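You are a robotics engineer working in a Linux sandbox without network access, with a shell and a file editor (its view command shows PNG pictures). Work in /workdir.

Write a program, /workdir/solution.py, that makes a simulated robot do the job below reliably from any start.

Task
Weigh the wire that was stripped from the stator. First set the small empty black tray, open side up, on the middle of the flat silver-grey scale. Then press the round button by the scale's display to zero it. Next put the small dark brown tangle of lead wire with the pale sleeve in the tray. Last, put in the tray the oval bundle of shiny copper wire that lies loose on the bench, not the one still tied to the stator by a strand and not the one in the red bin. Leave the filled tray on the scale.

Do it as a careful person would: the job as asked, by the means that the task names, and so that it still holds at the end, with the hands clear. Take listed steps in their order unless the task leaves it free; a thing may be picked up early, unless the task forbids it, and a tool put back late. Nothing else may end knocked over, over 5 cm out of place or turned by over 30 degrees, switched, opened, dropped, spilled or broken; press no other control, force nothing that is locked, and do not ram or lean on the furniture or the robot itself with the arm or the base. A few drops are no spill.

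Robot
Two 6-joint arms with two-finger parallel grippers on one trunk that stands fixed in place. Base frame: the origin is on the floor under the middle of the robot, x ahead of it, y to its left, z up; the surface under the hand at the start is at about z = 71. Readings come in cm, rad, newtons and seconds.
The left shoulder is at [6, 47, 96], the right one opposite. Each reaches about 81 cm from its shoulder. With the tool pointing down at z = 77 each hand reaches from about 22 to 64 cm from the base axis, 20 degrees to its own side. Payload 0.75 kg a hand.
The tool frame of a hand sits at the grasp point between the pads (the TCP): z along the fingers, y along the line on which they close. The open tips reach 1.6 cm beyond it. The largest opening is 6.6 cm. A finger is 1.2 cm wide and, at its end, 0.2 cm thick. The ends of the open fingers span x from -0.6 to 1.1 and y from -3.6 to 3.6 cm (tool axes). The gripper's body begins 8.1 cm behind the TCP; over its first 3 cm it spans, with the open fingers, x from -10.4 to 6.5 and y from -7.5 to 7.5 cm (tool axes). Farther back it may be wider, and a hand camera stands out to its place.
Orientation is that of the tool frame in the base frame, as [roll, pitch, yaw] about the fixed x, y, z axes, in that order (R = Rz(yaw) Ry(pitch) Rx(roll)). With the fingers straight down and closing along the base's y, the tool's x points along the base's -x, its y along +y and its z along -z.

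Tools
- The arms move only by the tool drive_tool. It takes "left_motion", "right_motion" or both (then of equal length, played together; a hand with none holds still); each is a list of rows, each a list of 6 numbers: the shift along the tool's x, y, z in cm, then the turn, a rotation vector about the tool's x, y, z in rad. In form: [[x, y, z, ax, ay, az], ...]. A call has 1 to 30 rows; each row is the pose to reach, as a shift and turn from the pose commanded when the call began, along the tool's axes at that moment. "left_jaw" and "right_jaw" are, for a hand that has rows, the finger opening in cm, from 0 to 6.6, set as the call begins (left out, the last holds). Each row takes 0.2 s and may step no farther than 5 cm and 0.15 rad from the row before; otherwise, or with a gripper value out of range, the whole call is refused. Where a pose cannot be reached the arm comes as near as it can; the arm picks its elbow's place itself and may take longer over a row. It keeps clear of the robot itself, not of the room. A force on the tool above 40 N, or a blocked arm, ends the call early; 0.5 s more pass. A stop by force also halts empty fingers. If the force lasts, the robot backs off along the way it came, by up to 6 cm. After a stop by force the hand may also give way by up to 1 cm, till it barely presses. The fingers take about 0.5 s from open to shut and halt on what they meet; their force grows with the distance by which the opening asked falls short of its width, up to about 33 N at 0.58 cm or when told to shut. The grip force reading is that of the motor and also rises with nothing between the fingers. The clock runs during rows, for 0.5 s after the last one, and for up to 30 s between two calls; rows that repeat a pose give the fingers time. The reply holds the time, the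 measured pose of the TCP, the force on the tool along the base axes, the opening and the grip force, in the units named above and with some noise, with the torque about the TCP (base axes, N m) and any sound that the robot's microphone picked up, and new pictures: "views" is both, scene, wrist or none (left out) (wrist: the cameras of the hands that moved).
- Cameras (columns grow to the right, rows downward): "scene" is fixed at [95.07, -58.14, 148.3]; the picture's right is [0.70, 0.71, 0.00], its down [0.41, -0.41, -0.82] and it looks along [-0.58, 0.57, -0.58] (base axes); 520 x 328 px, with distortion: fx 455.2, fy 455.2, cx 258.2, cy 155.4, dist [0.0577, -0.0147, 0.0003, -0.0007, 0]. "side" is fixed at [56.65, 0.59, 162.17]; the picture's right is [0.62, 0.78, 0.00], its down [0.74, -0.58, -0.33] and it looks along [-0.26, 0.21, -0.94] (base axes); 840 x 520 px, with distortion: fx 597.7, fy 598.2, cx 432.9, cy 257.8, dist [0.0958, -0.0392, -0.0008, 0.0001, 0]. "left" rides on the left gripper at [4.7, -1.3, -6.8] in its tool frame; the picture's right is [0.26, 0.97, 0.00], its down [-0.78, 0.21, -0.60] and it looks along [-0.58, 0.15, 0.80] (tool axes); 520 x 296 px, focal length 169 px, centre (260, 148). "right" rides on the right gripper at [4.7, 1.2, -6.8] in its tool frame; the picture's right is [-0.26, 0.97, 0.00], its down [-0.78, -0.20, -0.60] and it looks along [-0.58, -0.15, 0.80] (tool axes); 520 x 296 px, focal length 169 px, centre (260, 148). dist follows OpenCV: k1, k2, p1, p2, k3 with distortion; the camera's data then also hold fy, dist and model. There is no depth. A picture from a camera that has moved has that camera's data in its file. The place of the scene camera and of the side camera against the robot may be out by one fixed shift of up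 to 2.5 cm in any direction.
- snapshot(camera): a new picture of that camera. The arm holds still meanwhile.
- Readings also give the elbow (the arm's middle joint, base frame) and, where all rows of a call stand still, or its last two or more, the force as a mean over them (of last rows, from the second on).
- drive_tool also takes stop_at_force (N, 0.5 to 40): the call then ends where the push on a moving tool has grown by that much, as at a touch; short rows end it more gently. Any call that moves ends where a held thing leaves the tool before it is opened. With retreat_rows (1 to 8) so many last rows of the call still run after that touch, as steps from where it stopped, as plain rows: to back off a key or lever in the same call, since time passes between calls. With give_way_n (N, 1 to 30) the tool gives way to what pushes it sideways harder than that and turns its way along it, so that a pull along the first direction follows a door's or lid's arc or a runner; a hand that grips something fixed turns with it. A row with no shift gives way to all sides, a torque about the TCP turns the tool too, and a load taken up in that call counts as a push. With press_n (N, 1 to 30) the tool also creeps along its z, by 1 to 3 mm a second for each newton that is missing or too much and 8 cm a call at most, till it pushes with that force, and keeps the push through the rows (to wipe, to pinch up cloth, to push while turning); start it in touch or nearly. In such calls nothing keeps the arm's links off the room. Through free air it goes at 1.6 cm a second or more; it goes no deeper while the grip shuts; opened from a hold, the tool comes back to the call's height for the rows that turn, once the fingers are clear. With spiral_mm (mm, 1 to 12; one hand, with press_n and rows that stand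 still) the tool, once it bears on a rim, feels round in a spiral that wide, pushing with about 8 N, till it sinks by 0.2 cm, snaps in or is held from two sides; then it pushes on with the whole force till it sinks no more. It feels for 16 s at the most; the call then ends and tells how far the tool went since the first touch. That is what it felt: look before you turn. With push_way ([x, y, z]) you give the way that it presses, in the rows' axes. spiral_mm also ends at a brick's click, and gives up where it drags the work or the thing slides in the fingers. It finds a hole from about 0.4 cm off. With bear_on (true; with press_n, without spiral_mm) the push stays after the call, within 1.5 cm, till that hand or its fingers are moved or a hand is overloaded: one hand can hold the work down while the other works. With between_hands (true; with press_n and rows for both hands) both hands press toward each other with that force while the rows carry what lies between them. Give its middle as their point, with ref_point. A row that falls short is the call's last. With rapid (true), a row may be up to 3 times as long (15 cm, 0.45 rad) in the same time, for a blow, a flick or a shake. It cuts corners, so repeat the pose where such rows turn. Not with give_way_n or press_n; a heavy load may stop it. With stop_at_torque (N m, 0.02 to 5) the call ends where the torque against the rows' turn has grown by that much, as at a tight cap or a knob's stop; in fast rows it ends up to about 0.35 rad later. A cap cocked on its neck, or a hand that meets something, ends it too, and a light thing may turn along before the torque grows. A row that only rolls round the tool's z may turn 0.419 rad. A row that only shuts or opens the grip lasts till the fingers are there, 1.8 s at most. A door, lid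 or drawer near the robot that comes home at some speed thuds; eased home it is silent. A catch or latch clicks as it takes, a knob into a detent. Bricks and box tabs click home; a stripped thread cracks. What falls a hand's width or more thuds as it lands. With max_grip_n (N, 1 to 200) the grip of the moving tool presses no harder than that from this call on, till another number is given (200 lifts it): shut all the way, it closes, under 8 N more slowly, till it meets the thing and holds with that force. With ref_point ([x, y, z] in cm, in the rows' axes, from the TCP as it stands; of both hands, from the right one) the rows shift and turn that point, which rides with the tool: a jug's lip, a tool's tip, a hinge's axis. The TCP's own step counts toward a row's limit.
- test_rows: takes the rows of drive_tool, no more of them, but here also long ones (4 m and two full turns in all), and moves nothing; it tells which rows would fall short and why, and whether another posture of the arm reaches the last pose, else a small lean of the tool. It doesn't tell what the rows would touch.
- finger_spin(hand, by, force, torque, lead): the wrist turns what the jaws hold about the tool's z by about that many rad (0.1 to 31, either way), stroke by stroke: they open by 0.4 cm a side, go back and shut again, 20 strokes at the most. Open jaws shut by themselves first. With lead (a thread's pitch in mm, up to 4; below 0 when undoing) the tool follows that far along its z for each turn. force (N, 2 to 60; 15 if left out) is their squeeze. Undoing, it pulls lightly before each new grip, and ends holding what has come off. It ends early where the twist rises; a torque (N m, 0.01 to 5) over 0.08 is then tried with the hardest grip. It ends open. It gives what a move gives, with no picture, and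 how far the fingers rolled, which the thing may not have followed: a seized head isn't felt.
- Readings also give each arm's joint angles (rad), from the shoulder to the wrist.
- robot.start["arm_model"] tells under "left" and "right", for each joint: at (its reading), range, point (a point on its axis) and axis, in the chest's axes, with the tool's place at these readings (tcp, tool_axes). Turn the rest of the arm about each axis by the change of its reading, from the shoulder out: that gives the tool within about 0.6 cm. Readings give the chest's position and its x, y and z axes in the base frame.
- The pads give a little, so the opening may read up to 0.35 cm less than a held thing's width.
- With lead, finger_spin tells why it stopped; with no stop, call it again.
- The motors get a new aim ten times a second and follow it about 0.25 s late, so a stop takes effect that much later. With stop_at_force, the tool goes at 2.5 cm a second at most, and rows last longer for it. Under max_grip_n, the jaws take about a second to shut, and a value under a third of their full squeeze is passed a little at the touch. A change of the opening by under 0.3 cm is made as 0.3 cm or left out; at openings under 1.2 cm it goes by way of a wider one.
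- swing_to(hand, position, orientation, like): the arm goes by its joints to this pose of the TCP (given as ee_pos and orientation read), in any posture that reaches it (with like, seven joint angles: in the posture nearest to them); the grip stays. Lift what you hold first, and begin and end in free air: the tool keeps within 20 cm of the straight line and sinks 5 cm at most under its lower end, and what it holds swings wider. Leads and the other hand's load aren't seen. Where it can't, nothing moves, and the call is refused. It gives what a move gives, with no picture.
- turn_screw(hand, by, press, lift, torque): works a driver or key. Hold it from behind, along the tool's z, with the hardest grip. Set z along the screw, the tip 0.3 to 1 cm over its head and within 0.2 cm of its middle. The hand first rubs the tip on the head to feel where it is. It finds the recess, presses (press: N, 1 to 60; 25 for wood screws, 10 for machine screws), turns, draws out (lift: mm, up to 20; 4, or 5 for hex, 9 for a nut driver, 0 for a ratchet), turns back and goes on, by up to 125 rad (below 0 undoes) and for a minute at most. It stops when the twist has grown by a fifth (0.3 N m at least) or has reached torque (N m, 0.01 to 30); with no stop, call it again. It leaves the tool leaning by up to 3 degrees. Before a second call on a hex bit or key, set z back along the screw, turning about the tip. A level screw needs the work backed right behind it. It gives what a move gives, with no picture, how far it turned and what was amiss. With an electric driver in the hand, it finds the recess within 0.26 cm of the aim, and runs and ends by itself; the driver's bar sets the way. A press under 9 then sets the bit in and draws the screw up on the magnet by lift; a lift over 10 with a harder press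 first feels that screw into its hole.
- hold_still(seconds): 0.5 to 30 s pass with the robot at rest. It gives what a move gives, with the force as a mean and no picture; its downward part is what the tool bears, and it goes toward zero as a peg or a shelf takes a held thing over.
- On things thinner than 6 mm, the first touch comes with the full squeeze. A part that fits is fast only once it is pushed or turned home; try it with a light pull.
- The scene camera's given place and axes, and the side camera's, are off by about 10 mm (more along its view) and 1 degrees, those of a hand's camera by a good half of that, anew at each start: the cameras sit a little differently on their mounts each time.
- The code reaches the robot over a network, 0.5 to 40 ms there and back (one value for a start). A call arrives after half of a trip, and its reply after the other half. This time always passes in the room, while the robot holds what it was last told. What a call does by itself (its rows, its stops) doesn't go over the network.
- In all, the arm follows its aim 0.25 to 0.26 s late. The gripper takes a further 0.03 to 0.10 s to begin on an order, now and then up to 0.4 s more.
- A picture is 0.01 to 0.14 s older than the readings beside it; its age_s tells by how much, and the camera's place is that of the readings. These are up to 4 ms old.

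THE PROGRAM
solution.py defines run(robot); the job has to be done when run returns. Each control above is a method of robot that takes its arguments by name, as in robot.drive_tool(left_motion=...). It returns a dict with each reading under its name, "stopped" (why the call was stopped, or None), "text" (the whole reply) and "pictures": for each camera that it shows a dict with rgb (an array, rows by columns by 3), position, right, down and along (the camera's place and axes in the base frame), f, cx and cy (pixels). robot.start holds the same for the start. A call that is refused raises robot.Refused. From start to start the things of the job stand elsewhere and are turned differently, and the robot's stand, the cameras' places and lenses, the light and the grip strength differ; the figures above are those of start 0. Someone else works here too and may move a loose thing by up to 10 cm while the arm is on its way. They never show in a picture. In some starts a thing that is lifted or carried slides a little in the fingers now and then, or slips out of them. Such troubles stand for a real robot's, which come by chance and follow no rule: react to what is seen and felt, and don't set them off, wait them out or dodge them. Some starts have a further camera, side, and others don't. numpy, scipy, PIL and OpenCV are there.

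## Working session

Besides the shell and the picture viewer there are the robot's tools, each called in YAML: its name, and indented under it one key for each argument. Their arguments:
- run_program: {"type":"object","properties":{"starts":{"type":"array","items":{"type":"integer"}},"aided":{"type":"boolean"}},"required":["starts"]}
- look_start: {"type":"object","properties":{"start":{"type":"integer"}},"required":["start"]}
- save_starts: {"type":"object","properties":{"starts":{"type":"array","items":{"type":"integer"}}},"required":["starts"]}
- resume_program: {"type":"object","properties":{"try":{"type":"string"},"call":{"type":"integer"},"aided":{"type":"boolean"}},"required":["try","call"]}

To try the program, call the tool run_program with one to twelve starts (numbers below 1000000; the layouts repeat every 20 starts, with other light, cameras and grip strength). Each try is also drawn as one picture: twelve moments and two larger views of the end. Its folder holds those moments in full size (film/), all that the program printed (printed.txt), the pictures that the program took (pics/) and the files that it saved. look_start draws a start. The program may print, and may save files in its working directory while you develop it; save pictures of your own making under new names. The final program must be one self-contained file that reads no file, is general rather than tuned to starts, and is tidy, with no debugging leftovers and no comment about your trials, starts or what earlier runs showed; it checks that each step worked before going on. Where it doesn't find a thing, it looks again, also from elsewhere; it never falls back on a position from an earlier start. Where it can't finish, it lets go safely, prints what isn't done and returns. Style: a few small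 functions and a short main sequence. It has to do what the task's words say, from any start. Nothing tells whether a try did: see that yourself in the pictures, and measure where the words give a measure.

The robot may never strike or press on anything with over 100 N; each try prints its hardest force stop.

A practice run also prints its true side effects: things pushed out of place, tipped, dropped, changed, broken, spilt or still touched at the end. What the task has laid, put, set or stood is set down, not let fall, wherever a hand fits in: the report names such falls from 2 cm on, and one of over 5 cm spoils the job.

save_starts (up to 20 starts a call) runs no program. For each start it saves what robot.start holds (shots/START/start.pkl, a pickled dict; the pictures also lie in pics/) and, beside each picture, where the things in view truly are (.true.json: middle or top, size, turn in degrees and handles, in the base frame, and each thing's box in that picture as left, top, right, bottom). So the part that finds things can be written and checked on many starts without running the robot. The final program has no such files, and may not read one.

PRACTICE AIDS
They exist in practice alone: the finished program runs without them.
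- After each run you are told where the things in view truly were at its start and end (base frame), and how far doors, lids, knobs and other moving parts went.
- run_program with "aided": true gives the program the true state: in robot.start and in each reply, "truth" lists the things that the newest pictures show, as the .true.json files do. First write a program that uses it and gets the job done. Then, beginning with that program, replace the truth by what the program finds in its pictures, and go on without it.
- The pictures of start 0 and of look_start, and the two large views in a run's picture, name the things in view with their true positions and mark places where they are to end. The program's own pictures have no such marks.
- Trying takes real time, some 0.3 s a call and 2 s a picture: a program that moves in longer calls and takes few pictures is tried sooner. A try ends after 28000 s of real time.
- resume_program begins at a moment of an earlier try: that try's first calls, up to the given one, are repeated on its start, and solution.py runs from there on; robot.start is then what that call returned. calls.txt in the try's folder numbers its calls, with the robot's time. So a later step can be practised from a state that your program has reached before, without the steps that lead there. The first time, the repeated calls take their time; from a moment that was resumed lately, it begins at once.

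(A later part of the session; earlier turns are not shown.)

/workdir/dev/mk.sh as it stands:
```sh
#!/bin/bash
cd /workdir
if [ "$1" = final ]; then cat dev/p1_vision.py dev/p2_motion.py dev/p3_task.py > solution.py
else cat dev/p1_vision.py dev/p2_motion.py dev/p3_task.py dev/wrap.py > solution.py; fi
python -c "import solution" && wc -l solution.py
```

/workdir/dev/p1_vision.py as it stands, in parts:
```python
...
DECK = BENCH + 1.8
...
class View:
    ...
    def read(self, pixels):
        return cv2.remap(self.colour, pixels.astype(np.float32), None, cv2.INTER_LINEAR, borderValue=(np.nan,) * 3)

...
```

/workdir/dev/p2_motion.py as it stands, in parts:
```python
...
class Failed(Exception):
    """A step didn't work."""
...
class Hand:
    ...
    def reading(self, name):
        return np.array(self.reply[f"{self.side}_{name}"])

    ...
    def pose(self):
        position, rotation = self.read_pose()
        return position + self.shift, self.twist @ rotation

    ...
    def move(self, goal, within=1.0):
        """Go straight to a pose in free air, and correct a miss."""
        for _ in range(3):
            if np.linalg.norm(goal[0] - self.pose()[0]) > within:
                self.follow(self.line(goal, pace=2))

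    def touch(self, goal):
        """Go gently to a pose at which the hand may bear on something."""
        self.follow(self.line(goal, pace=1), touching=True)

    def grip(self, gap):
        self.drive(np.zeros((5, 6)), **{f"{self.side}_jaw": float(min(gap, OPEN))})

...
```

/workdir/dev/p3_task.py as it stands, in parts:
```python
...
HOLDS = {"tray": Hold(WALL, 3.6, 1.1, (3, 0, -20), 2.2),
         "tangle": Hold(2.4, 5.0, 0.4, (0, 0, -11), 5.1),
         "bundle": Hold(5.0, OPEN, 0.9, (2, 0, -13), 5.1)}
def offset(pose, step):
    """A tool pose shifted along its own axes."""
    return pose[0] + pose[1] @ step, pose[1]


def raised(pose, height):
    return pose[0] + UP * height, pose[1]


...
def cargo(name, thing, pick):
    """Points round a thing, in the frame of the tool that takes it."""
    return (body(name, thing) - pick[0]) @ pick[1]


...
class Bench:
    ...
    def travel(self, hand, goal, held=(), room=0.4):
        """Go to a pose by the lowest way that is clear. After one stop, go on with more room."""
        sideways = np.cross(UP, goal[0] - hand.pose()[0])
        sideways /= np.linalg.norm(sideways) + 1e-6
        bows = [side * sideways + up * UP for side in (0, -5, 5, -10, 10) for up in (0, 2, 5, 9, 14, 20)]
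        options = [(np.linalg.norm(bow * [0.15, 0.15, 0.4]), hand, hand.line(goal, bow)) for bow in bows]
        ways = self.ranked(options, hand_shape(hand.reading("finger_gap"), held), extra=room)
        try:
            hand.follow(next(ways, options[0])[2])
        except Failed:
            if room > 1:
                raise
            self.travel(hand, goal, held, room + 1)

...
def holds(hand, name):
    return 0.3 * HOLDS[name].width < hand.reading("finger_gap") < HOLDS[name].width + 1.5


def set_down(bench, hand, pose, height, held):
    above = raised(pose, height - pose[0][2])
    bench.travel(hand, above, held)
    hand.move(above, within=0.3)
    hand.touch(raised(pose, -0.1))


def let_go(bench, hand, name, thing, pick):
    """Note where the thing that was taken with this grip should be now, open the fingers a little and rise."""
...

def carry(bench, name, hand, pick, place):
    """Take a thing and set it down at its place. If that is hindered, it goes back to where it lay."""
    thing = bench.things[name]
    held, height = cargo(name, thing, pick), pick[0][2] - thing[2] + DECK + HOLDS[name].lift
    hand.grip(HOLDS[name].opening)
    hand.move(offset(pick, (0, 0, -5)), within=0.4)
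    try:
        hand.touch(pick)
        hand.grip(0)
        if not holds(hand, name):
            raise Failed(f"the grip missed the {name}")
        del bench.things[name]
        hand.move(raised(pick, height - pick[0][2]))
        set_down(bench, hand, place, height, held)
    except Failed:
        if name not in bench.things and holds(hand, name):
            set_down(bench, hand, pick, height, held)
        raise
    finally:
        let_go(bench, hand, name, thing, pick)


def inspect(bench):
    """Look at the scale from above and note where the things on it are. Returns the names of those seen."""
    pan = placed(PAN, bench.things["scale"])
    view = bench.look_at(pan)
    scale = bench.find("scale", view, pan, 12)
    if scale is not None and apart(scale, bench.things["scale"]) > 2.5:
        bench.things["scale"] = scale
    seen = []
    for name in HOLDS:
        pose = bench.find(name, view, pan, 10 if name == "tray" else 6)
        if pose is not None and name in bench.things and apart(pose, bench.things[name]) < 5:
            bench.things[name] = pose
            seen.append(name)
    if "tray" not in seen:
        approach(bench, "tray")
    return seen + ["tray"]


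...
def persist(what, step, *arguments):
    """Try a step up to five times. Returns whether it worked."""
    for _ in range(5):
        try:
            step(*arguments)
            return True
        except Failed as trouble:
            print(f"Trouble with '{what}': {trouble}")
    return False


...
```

```bash
cd /workdir; python - <<'E'
import re
p='dev/p3_task.py'; s=open(p).read()
s=s.replace('''        """Go to a pose by the lowest way that is clear. After one stop, go on with more room."""''','''        """Go to a pose by the lowest way that is clear. After one stop by force, go on with more room."""''')
s=s.replace('''        except Failed:
            if room > 1:
                raise
''','''        except Failed as trouble:
            if room > 1 or "force" not in str(trouble):
                raise
''')
old=s[s.index('def carry('):s.index('def inspect(')]
new='''def take(hand, name, pick):
    """Go down round a thing and shut the fingers on it. Returns how much higher than planned they hold it."""
    hand.touch(pick)
    rise = 0.0
    if hand.reading("force")[2] > 11:  # fingertips that bear on something would jam as they shut
        rise = hand.pose()[0][2] - pick[0][2] + 0.2
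        hand.touch(raised(pick, rise))
    hand.grip(0)
    if not holds(hand, name):
        raise Failed(f"the grip missed the {name}")
    return rise


def carry(bench, name, hand, pick, place):
    """Take a thing and set it down at its place. If that is hindered, it goes back to where it lay."""
    thing = bench.things[name]
    hand.grip(HOLDS[name].opening)
    hand.move(offset(pick, (0, 0, -5)), within=0.4)
    try:
        rise = take(hand, name, pick)
        pick, place = raised(pick, rise), raised(place, rise)
        held, height = cargo(name, thing, pick), pick[0][2] - thing[2] + DECK + HOLDS[name].lift
        del bench.things[name]
        hand.move(raised(pick, height - pick[0][2]))
        set_down(bench, hand, place, height, held)
    except Failed:
        if name not in bench.things and holds(hand, name):
            set_down(bench, hand, pick, height, held)
        raise
    finally:
        let_go(bench, hand, name, thing, pick)


'''
s=s.replace(old,new)
open(p,'w').write(s)
E
dev/mk.sh; cat dev/ev.py dev/pe.py; grep -h "set_down/touch" runs/01[234]_*/out.txt | awk '{print}' | cut -c1-190 | head -70
```

```text
986 solution.py
import sys,glob,re
for d in sorted(sum([glob.glob(f'runs/{a}*') for a in sys.argv[1:]],[])):
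    try: L=open(d+'/out.txt').read().split('\n')
    except OSError: continue
    out=[];tm=0;errs=[]
    for l in L:
        w=l.split()
        if l.startswith('find') and l.endswith('None'):
            if not (w[2].endswith('inspect') and w[1]!='tray'): out.append(w[1]+'@'+w[2].split('/')[-1]+'=None')
        elif l.startswith('find') and w[2].endswith('sightings') and w[1]!='scale': out.append(w[1]+'@sight')
        elif 'STOP' in l and 'None HEARD click' not in l: out.append(l.strip()[:50]+'..'+l[-14:])
        elif l.startswith('camera') and 'False' in l: out.append(l[:18])
        elif l.startswith('plan'): out.append('P'+w[1][:3]+(w[2][0] if len(w)>2 else ''))
        elif l.startswith('#') and len(w)>3 and w[3].endswith('touch') and 'tare' not in l:
            e=[float(x) for x in re.search(r'err \[([^]]*)',l).group(1).split()]
            if max(map(abs,e))>.8: out.append(f"{w[0]}{w[3].split('/')[-2]}err{e}")
        elif not re.match(r'#|find|plan|camera|calibrated|things|   |$',l): out.append(l[:110])
    print(d[5:],'|',' ; '.join(out))
import sys,re,glob,numpy as np
np.set_printoptions(precision=2,suppress=True,linewidth=200)
N={'tray':'small tray','tangle':'lead wire tangle','bundle':'finished copper bundle'}
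def vec(s): return np.array([float(x) for x in re.split(r'[ ,]+',s.strip())])
for f in sorted(sum((glob.glob(f'runs/{a}*/out.txt') for a in sys.argv[1:]),[])):
    T={}; B={}; out=f[5:-8].ljust(13); name=None
    for l in open(f):
        m=re.match(r'\s+TRUTH (.*) \[(.*)\] (\S+) (\S+)',l)
        if m: T[m[1]]=np.r_[vec(m[2]),float(m[3])]
        m=re.match(r'find (\w+) \S+ \[(.*)\]',l)
        if m and (m[1]!='scale' or 'scale' not in B): B[m[1]]=vec(m[2])
        m=re.match(r'plan (\w+) (\w+)',l)
        if m and m[1] in N: name=m[1]; hand=m[2][0]
        m=re.match(r'.*set_down/(travel|move) \d+ to \[(.*?)\] err \[(.*?)\]',l)
        if m: last=(dict(T),vec(m[2])+vec(m[3]))
        m=re.match(r'.*set_down/touch \d+ to \[(.*?)\] err \[(.*?)\]',l)
        if m and name!='tray' and N[name] in last[0]:
            t,p=last; e=(t[N[name]]-t['small tray'])[:2]-(p[:2]-B['tray'][:2]); tray0=t['small tray']
            out+=f' | {name[:3]} {hand} {e} dz {vec(m[2])[2]:.1f}'; pend=True
        if 'let_go/move' in l and name!='tray': out+=f' tray {np.hypot(*(T["small tray"]-tray0)[:2]):.1f}'
    print(out)
#28 t47 r persist/put/carry/set_down/touch 4 to [42.33  2.43 75.38] err [-0.15  0.07  0.3 ] deg [0.1 0.  0.1] F [ -6.6 -10.4   4.3] gap 0.34
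#54 t100 l persist/put/carry/set_down/touch 8 to [44.46 12.84 74.85] err [-0.22 -0.03  0.46] deg [-0.2 -0.1 -0.1] F [-7.1  8.4  5.5] gap 2.07
#71 t141 l persist/put/carry/set_down/touch 7 to [41.17  8.04 75.77] err [ 0.08 -0.36  1.31] deg [-0.7 -0.6 -0.5] F [-12.1  19.9   9.6] gap 4.9
#29 t50 r persist/put/carry/set_down/touch 4 to [47.49 -1.48 75.34] err [0.1  0.13 0.83] deg [ 0.3 -0.3 -0.1] F [-1.  -2.1  3.2] gap 0.35
#55 t101 l persist/put/carry/set_down/touch 8 to [45.14  2.9  74.85] err [-0.   -0.26  0.62] deg [-0.5 -0.4 -0.3] F [-13.2  11.5   5.7] gap 2.13
#70 t128 l persist/put/carry/set_down/touch 8 to [47.78  7.55 75.5 ] err [0.08 0.05 0.32] deg [-0.4  0.  -0. ] F [ 1.2 -1.7  8.2] gap 4.96
#28 t48 r persist/put/carry/set_down/touch 4 to [42.85 -3.98 75.32] err [-0.09  0.24  0.15] deg [ 0.4 -0.  -0.1] F [7.2 8.4 7.5] gap 0.35
#70 t118 l persist/put/carry/set_down/touch 8 to [39.49 -0.36 75.05] err [ 0.14 -0.08  0.6 ] deg [-0.3 -0.4 -0.1] F [-17.9  18.6   6. ] gap 2.09
#85 t150 l persist/put/carry/set_down/touch 8 to [41.98  4.92 75.5 ] err [ 0.06 -0.28  0.49] deg [-0.4  0.1  0. ] F [-0.3 -0.8  3.4] gap 4.93
#27 t47 r persist/put/carry/set_down/touch 4 to [43.18 -2.58 75.32] err [-0.02  0.    0.02] deg [-0.3 -0.   0.1] F [-14.5 -15.6   5.5] gap 0.34
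#54 t100 l persist/put/carry/set_down/touch 8 to [45.18  8.32 75.17] err [ 0.8  -0.93  3.4 ] deg [-2.2 -2.7 -0.1] F [-7.9  8.5 26.7] gap 1.9
#69 t136 l persist/put/carry/set_down/touch 8 to [44.05  3.45 75.32] err [ 0.16 -0.33  1.01] deg [-0.6 -0.5  0.3] F [-15.1  17.2   4.3] gap 4.97
#28 t50 r persist/put/carry/set_down/touch 5 to [43.94 -5.3  75.32] err [-0.07 -0.03  0.02] deg [ 0.  -0.   0.1] F [-10.4 -10.    6.2] gap 0.32
#55 t101 l persist/put/carry/set_down/touch 8 to [39.54  5.68 75.14] err [ 0.26 -0.43  0.95] deg [-0.7 -0.6 -0.4] F [-7.8 12.4  7.7] gap 2.12
#70 t134 l persist/put/carry/set_down/touch 8 to [42.04  1.04 75.35] err [-0.01 -0.09  0.4 ] deg [-0.2 -0.1  0. ] F [-13.2  15.    4.7] gap 4.93
#29 t54 r persist/put/carry/set_down/touch 4 to [35.1   2.93 75.32] err [0.25 0.59 1.39] deg [ 1.5 -1.   0.2] F [0.8 3.6 4.7] gap 0.34
#56 t110 l persist/put/carry/set_down/touch 9 to [44.29  7.93 75.17] err [ 0.46 -0.22  0.64] deg [-0.5 -0.7 -0. ] F [0.9 0.2 4.2] gap 2.14
#72 t148 l persist/put/carry/set_down/touch 9 to [42.97  4.17 75.35] err [ 0.14 -0.33  0.72] deg [-0.4 -0.4 -0.1] F [-18.2  17.1   3.1] gap 5.12
#28 t49 l persist/put/carry/set_down/touch 4 to [52.7  12.44 75.38] err [0.06 0.13 0.2 ] deg [ 0.2 -0.1  0.3] F [-17.   10.9   6.1] gap 0.34
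#54 t96 l persist/put/carry/set_down/touch 8 to [42.3  15.01 75.14] err [-0.1  -0.29  0.51] deg [-0.4  0.1 -0.2] F [-15.8  12.9   5.9] gap 2.09
#69 t126 l persist/put/carry/set_down/touch 8 to [45.9  11.32 75.47] err [-0.15 -0.08  0.07] deg [0.  0.2 0.4] F [-4.2  4.   7. ] gap 4.97
#27 t50 r persist/put/carry/set_down/touch 4 to [41.5   9.78 75.34] err [0.11 0.23 0.62] deg [ 0.8 -0.3  0.2] F [-7.  -8.4  8.4] gap 0.34
#53 t102 l persist/put/carry/set_down/touch 9 to [45.65 12.75 74.85] err [-0.06 -0.16  0.61] deg [0.1 0.3 0.1] F [-18.8  17.9   4.7] gap 2.09
#74 t154 l persist/put/carry/set_down/touch 12 to [51.6  26.28 73.14] err [ 0.09 -0.22 -0.05] deg [0.1 0.1 0. ] F [-18.    6.5   4.5] gap 4.97
#86 t182 l persist/put/carry/set_down/touch 8 to [49.87  9.28 75.47] err [ 0.14 -0.23  0.7 ] deg [-0.4 -0.5 -0.1] F [ 0.7 -1.6  6. ] gap 5.14
#28 t51 r persist/put/carry/set_down/touch 4 to [35.8   3.25 75.17] err [ 0.01 -0.11  0.2 ] deg [-0.   0.2  0.1] F [ -9.5 -12.8   7.5] gap 0.34
#57 t109 l persist/put/carry/set_down/touch 8 to [39.95  6.5  74.85] err [ 0.11 -0.28  0.74] deg [-0.6 -0.4  0. ] F [-17.   19.6   6.2] gap 2.08
#73 t139 l persist/put/carry/set_down/touch 8 to [42.54  1.66 75.75] err [-0.06 -0.31  0.5 ] deg [-0.7 -0.2  0.1] F [-17.9  16.5   9.4] gap 5.07
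#29 t50 l persist/put/carry/set_down/touch 4 to [38.09 12.71 75.34] err [ 0.45 -0.45  1.26] deg [-0.9 -1.   0.1] F [-9.   9.9 13.5] gap 0.34
#54 t97 l persist/put/carry/set_down/touch 8 to [42.94 10.03 74.85] err [ 0.   -0.1   0.54] deg [-0.1 -0.1  0.3] F [-12.3  11.5   4.5] gap 2.08
#69 t127 l persist/put/carry/set_down/touch 8 to [46.91 14.13 75.5 ] err [ 0.15 -0.05  0.74] deg [-0.3 -0.4 -0.3] F [-4.2  3.7  7.6] gap 4.94
#29 t49 r persist/put/carry/set_down/touch 4 to [42.69 -3.76 75.32] err [0.15 0.   0.7 ] deg [ 0.4 -0.6  0.1] F [ 0.2 -2.2  4.4] gap 0.34
#56 t102 l persist/put/carry/set_down/touch 8 to [44.85  0.35 74.85] err [ 0.47 -0.03  0.58] deg [ 0.1 -0.5 -0.2] F [-17.2  21.3   6.6] gap 2.13
#71 t136 l persist/put/carry/set_down/touch 8 to [42.95  5.55 75.5 ] err [ 0.47 -0.32  0.96] deg [-0.7 -0.6 -0.1] F [-6.3  7.3  4.4] gap 4.94
#28 t52 r persist/put/carry/set_down/touch 4 to [42.65 -3.11 75.32] err [-0.05  0.02 -0.06] deg [-0.1  0.1 -0.1] F [-6.3 -6.9  5.8] gap 0.34
#54 t108 l persist/put/carry/set_down/touch 8 to [44.6   8.01 75.17] err [-0.1   0.09  0.23] deg [ 0.3  0.1 -0. ] F [-13.8  15.3   7.4] gap 2.08
#71 t145 l persist/put/carry/set_down/touch 8 to [41.33  2.96 75.35] err [ 0.06 -0.2   0.75] deg [-0.4 -0.5  0.3] F [ 3.  -4.1  4.1] gap 4.94
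#28 t57 r persist/put/carry/set_down/touch 4 to [35.06  2.81 75.17] err [0.14 0.26 0.59] deg [ 0.4 -0.6  0. ] F [-1.5 -3.4  4.1] gap 0.34
#71 t136 l persist/put/carry/set_down/touch 8 to [39.34  0.35 74.85] err [ 0.3  -0.18  0.82] deg [-0.6 -0.4  0.1] F [-7.1  8.5  3.6] gap 2.12
#86 t169 l persist/put/carry/set_down/touch 8 to [41.06  4.57 75.35] err [0.21 0.06 0.09] deg [ 0.2  0.  -0.4] F [-10.4  13.9   4.2] gap 4.96
#40 t72 l persist/put/carry/set_down/touch 4 to [50.69 12.39 75.38] err [ 0.02  0.1  -0.31] deg [-0.   0.3  0.1] F [-17.1  10.5   6.6] gap 0.0
#62 t109 l persist/put/carry/set_down/touch 4 to [38.07 12.47 75.32] err [ 0.34 -0.19  0.71] deg [-1.2 -0.5 -0.2] F [-11.2  10.9   6.4] gap 0.34
#87 t156 l persist/put/carry/set_down/touch 8 to [41.92  9.45 74.85] err [-0.02 -0.01  0.6 ] deg [ 0.1 -0.3  0.2] F [-12.3  11.9   4.4] gap 2.08
#102 t187 l persist/put/carry/set_down/touch 8 to [46.16 13.35 75.5 ] err [-0.   -0.33  0.49] deg [-0.5 -0.3 -0.3] F [-4.3  3.4  3.7] gap 4.94
#33 t58 r persist/put/carry/set_down/touch 4 to [41.54  1.84 75.38] err [0.14 0.03 0.2 ] deg [-0.2 -0.1  0.2] F [-15.7 -23.3   4.2] gap 0.34
#60 t113 l persist/put/carry/set_down/touch 8 to [39.61 12.28 74.85] err [ 0.06 -0.11  0.62] deg [ 0.3 -0.  -0.3] F [-15.5  17.    5.5] gap 2.07
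#75 t141 l persist/put/carry/set_down/touch 8 to [41.86  7.3  75.75] err [ 0.17 -0.28  0.71] deg [-0.4 -0.6 -0.1] F [-13.8  13.5   5.6] gap 5.07
#29 t61 r persist/put/carry/set_down/touch 4 to [42.03  9.04 75.34] err [0.26 0.3  0.39] deg [ 0.5 -0.5 -0.1] F [-3.7 -3.6  3.5] gap 0.33
#54 t115 l persist/put/carry/set_down/touch 8 to [51.01 13.74 75.17] err [0.09 0.17 0.51] deg [-0.5 -0.2 -0. ] F [ 0.2 -1.1  7.2] gap 2.09
#70 t152 l persist/put/carry/set_down/touch 8 to [48.31  7.86 75.35] err [ 0.4  -0.46  1.67] deg [-1.2 -1.6 -0.3] F [-11.8  13.2  12.1] gap 4.93
#29 t55 r persist/put/carry/set_down/touch 4 to [42.94 -7.6  75.32] err [0.1  0.08 0.48] deg [ 0.5 -0.4 -0.2] F [0.4 1.3 3.7] gap 0.35
#56 t103 l persist/put/carry/set_down/touch 8 to [45.13  3.68 75.17] err [ 0.06 -0.15  0.82] deg [-0.7 -0.2 -0.2] F [-4.   4.2  4.9] gap 2.09
#77 t160 l persist/put/carry/set_down/touch 8 to [42.35 -2.57 75.32] err [-0.18  0.11  0.17] deg [0.3 0.3 0. ] F [-12.4  16.7   7.1] gap 4.97
#28 t53 r persist/put/carry/set_down/touch 4 to [43.    1.94 75.38] err [0.03 0.21 0.31] deg [ 0.3 -0.3 -0.1] F [4.4 5.9 4.7] gap 0.34
#54 t104 l persist/put/carry/set_down/touch 8 to [40.49  5.79 74.85] err [ 0.1  -0.24  1.18] deg [-1.2 -0.4  0.2] F [-6.5  6.6 10.9] gap 2.08
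#70 t139 l persist/put/carry/set_down/touch 8 to [44.03  8.92 75.32] err [ 0.1  -0.02  0.68] deg [-0.  -0.1 -0.2] F [-13.  12.   5.] gap 4.99
#32 t60 r persist/put/carry/set_down/touch 4 to [49.03 -1.17 75.38] err [0.06 0.04 0.22] deg [ 0.1 -0.1  0.1] F [-8.  -9.8  5.4] gap 0.35
#58 t119 l persist/put/carry/set_down/touch 8 to [45.33  2.5  75.14] err [ 0.16 -0.31  0.95] deg [-0.8 -0.5 -0.1] F [-6.9 10.   5.8] gap 2.16
#74 t157 l persist/put/carry/set_down/touch 8 to [50.14  7.32 75.47] err [ 0.1  -0.29  0.73] deg [-0.5 -0.4 -0.2] F [-5.8  6.5  4.4] gap 5.07
#34 t58 r persist/put/carry/set_down/touch 4 to [43.81 -3.98 75.32] err [0.11 0.09 0.63] deg [ 0.7 -0.2  0. ] F [2.3 3.7 3. ] gap 0.34
#60 t108 l persist/put/carry/set_down/touch 8 to [40.62  7.12 74.85] err [ 0.11 -0.05  0.63] deg [-0.4 -0.4  0.1] F [ 3.7 -5.1  4.4] gap 2.08
#75 t140 l persist/put/carry/set_down/touch 8 to [43.36  1.76 75.32] err [ 0.06 -0.18  0.6 ] deg [-0.1 -0.4 -0.5] F [-0.8  0.7  4.5] gap 4.98
#40 t78 r persist/put/carry/set_down/touch 5 to [45.39 -1.41 75.34] err [0.34 0.15 0.81] deg [ 0.4 -0.6  0.1] F [-12.5 -17.    6.8] gap 0.35
#65 t131 l persist/put/carry/set_down/touch 8 to [43.18  8.94 74.85] err [ 0.41 -0.22  0.68] deg [-0.5 -0.8 -0.3] F [-5.2  3.1  3.3] gap 2.09
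#79 t157 l persist/put/carry/set_down/touch 8 to [45.93  4.22 75.5 ] err [-0.14 -0.18  0.39] deg [-0.2  0.  -0.1] F [ 7.  -6.3  5.7] gap 4.95
#29 t52 r persist/put/carry/set_down/touch 4 to [43.18 -4.31 75.32] err [-0.03  0.12  0.2 ] deg [0.1 0.  0. ] F [-3.2 -5.2  5.3] gap 0.35
#54 t108 l persist/put/carry/set_down/touch 8 to [46.12  7.44 75.17] err [-0.14  0.02  0.27] deg [ 0.1 -0.1 -0.1] F [-1.8  2.2 10.1] gap 2.09
#70 t148 l persist/put/carry/set_down/touch 8 to [42.48  2.79 75.35] err [ 0.21 -0.    0.08] deg [ 0.2 -0.2 -0.4] F [ 2.7 -4.1  6.7] gap 4.92
#28 t53 r persist/put/carry/set_down/touch 4 to [43.62 -6.57 75.32] err [-0.06  0.13  0.21] deg [ 0.3  0.1 -0.3] F [-0.1  0.6  3.6] gap 0.32
#54 t107 l persist/put/carry/set_down/touch 8 to [45.93  4.97 75.14] err [ 0.25 -0.29  0.66] deg [-0.5 -0.8 -0.1] F [-15.7  21.1  10.6] gap 2.12
```

```bash
cd /workdir; f=$(grep -l "err \[ 0.8  -0.93  3.4 \]" runs/01[234]_*/out.txt); echo $f; grep -n -B16 -A14 "err \[ 0.8  -0.93  3.4 \]" $f | cut -c1-210; grep calibrated $f
```

```text
runs/013_start477/out.txt
55-#44 t79 l persist/put/approach/look_from/travel 17 to [45.87 37.2  81.78] err [ 0.17 -0.07  0.13] deg [-0.1 -0.2  0.2] F [-19.2   5.9   2.1] gap 6.6
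56-find tangle persist/put/approach [ 42.07  37.51  71.   105.22]
57-#46 grip 5.0 -> 4.99 0.0
58-#47 t82 l persist/put/carry/move 4 to [43.32 37.41 77.99] err [-0.11  0.11 -0.25] deg [ 0.2  0.  -0.3] F [ 7.2 -0.8  4. ] gap 4.99
59-#48 t84 l persist/put/carry/touch 8 to [42.36 37.15 73.09] err [ 0.07 -0.09  0.4 ] deg [0.2 0.1 0.2] F [ 7.8 -1.   8.7] gap 4.99
60-   TRUTH lead wire tangle [44.3, 35.0, 72.1] -69.0 0
61-#49 grip 0.0 -> 2.08 33.1
62-   TRUTH lead wire tangle [44.1, 35.0, 78.1] -71.0 6
63-#50 t88 l persist/put/carry/move 6 to [42.36 37.15 79.99] err [-0.05 -0.14 -0.2 ] deg [ 0.1  0.5 -0. ] F [ -2.2   0.8 -10.3] gap 1.95
64-   TRUTH lead wire tangle [50.4, 8.9, 78.3] 77.0 3
65-   TRUTH lead wire tangle [47.9, 6.1, 78.3] 92.0 4
66-#52 t97 l persist/put/carry/set_down/travel 36 to [45.18  8.32 79.99] err [0.24 0.39 0.03] deg [ 1.  -0.3  0. ] F [-21.3  23.7   2. ] gap 1.9
67-   TRUTH lead wire tangle [47.7, 5.7, 78.3] 92.0 4
68-#53 t98 l persist/put/carry/set_down/move 1 to [45.18  8.32 79.99] err [ 0.01 -0.03  0.02] deg [ 0.1 -0.1  0.1] F [ 6.3 -6.6 -2.5] gap 1.9
69-   TRUTH small tray [43.4, 1.6, 74.3] -91.0 0
70-   TRUTH lead wire tangle [48.5, 4.7, 76.9] 92.0 1
71:#54 t100 l persist/put/carry/set_down/touch 8 to [45.18  8.32 75.17] err [ 0.8  -0.93  3.4 ] deg [-2.2 -2.7 -0.1] F [-7.9  8.5 26.7] gap 1.9
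72-   TRUTH small tray [44.0, 1.5, 74.3] -91.0 0
73-   TRUTH lead wire tangle [49.2, 4.5, 76.8] 91.0 4
74-#55 grip 3.1 -> 3.12 0.5
75-   TRUTH lead wire tangle [48.1, 5.9, 74.4] 75.0 0
76-#56 t104 l persist/put/carry/let_go/move 9 to [46.02  7.13 85.47] err [-0.24 -0.04 -0.68] deg [0.4 0.4 0.1] F [ 14.7 -14.4  -4.4] gap 3.09
77-#57 t109 l persist/put/inspect/look_at/look_from/travel 20 to [35.82  4.73 95.8 ] err [0.02 0.23 0.45] deg [-0.5 -0.7  0.4] F [-21.   28.2  -9. ] gap 3.09
78-#58 grip 6.6 -> 6.58 0.1
79-find scale persist/put/inspect [41.13  4.62 72.8  -0.82]
80-find tray persist/put/inspect [43.99  3.09 72.8  88.07]
81-find tangle persist/put/inspect [48.62  7.21 73.18 88.06]
82-find bundle persist/put/inspect None
83-plan bundle left pick [46.39 21.51 73.24] z [-0.24 -0.2  -0.95] x [-0.97  0.03  0.24] place [44.05  3.45 75.42] z [ 0.18 -0.25 -0.95] x [-0.08 -0.97  0.24]
84-#60 t118 l persist/put/approach/look_from/travel 10 to [47.25 24.18 83.83] err [-0.03 -0.17 -0.03] deg [-0.6  0.  -0.3] F [-23.5   9.6   0.8] gap 6.58
85-find bundle persist/put/approach [ 44.78  21.97  71.   176.78]
calibrated right [-0.21  2.17  0.38] [-1.91  0.49 -0.06]
calibrated left [-2.41  2.19  0.26] [-2.52 -4.76  2.67]
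calibrated right [0.2  1.48 0.11] [ 0.22  1.9  -0.35]
calibrated right [0.25 1.4  0.07] [ 0.42  2.07 -0.34]
```

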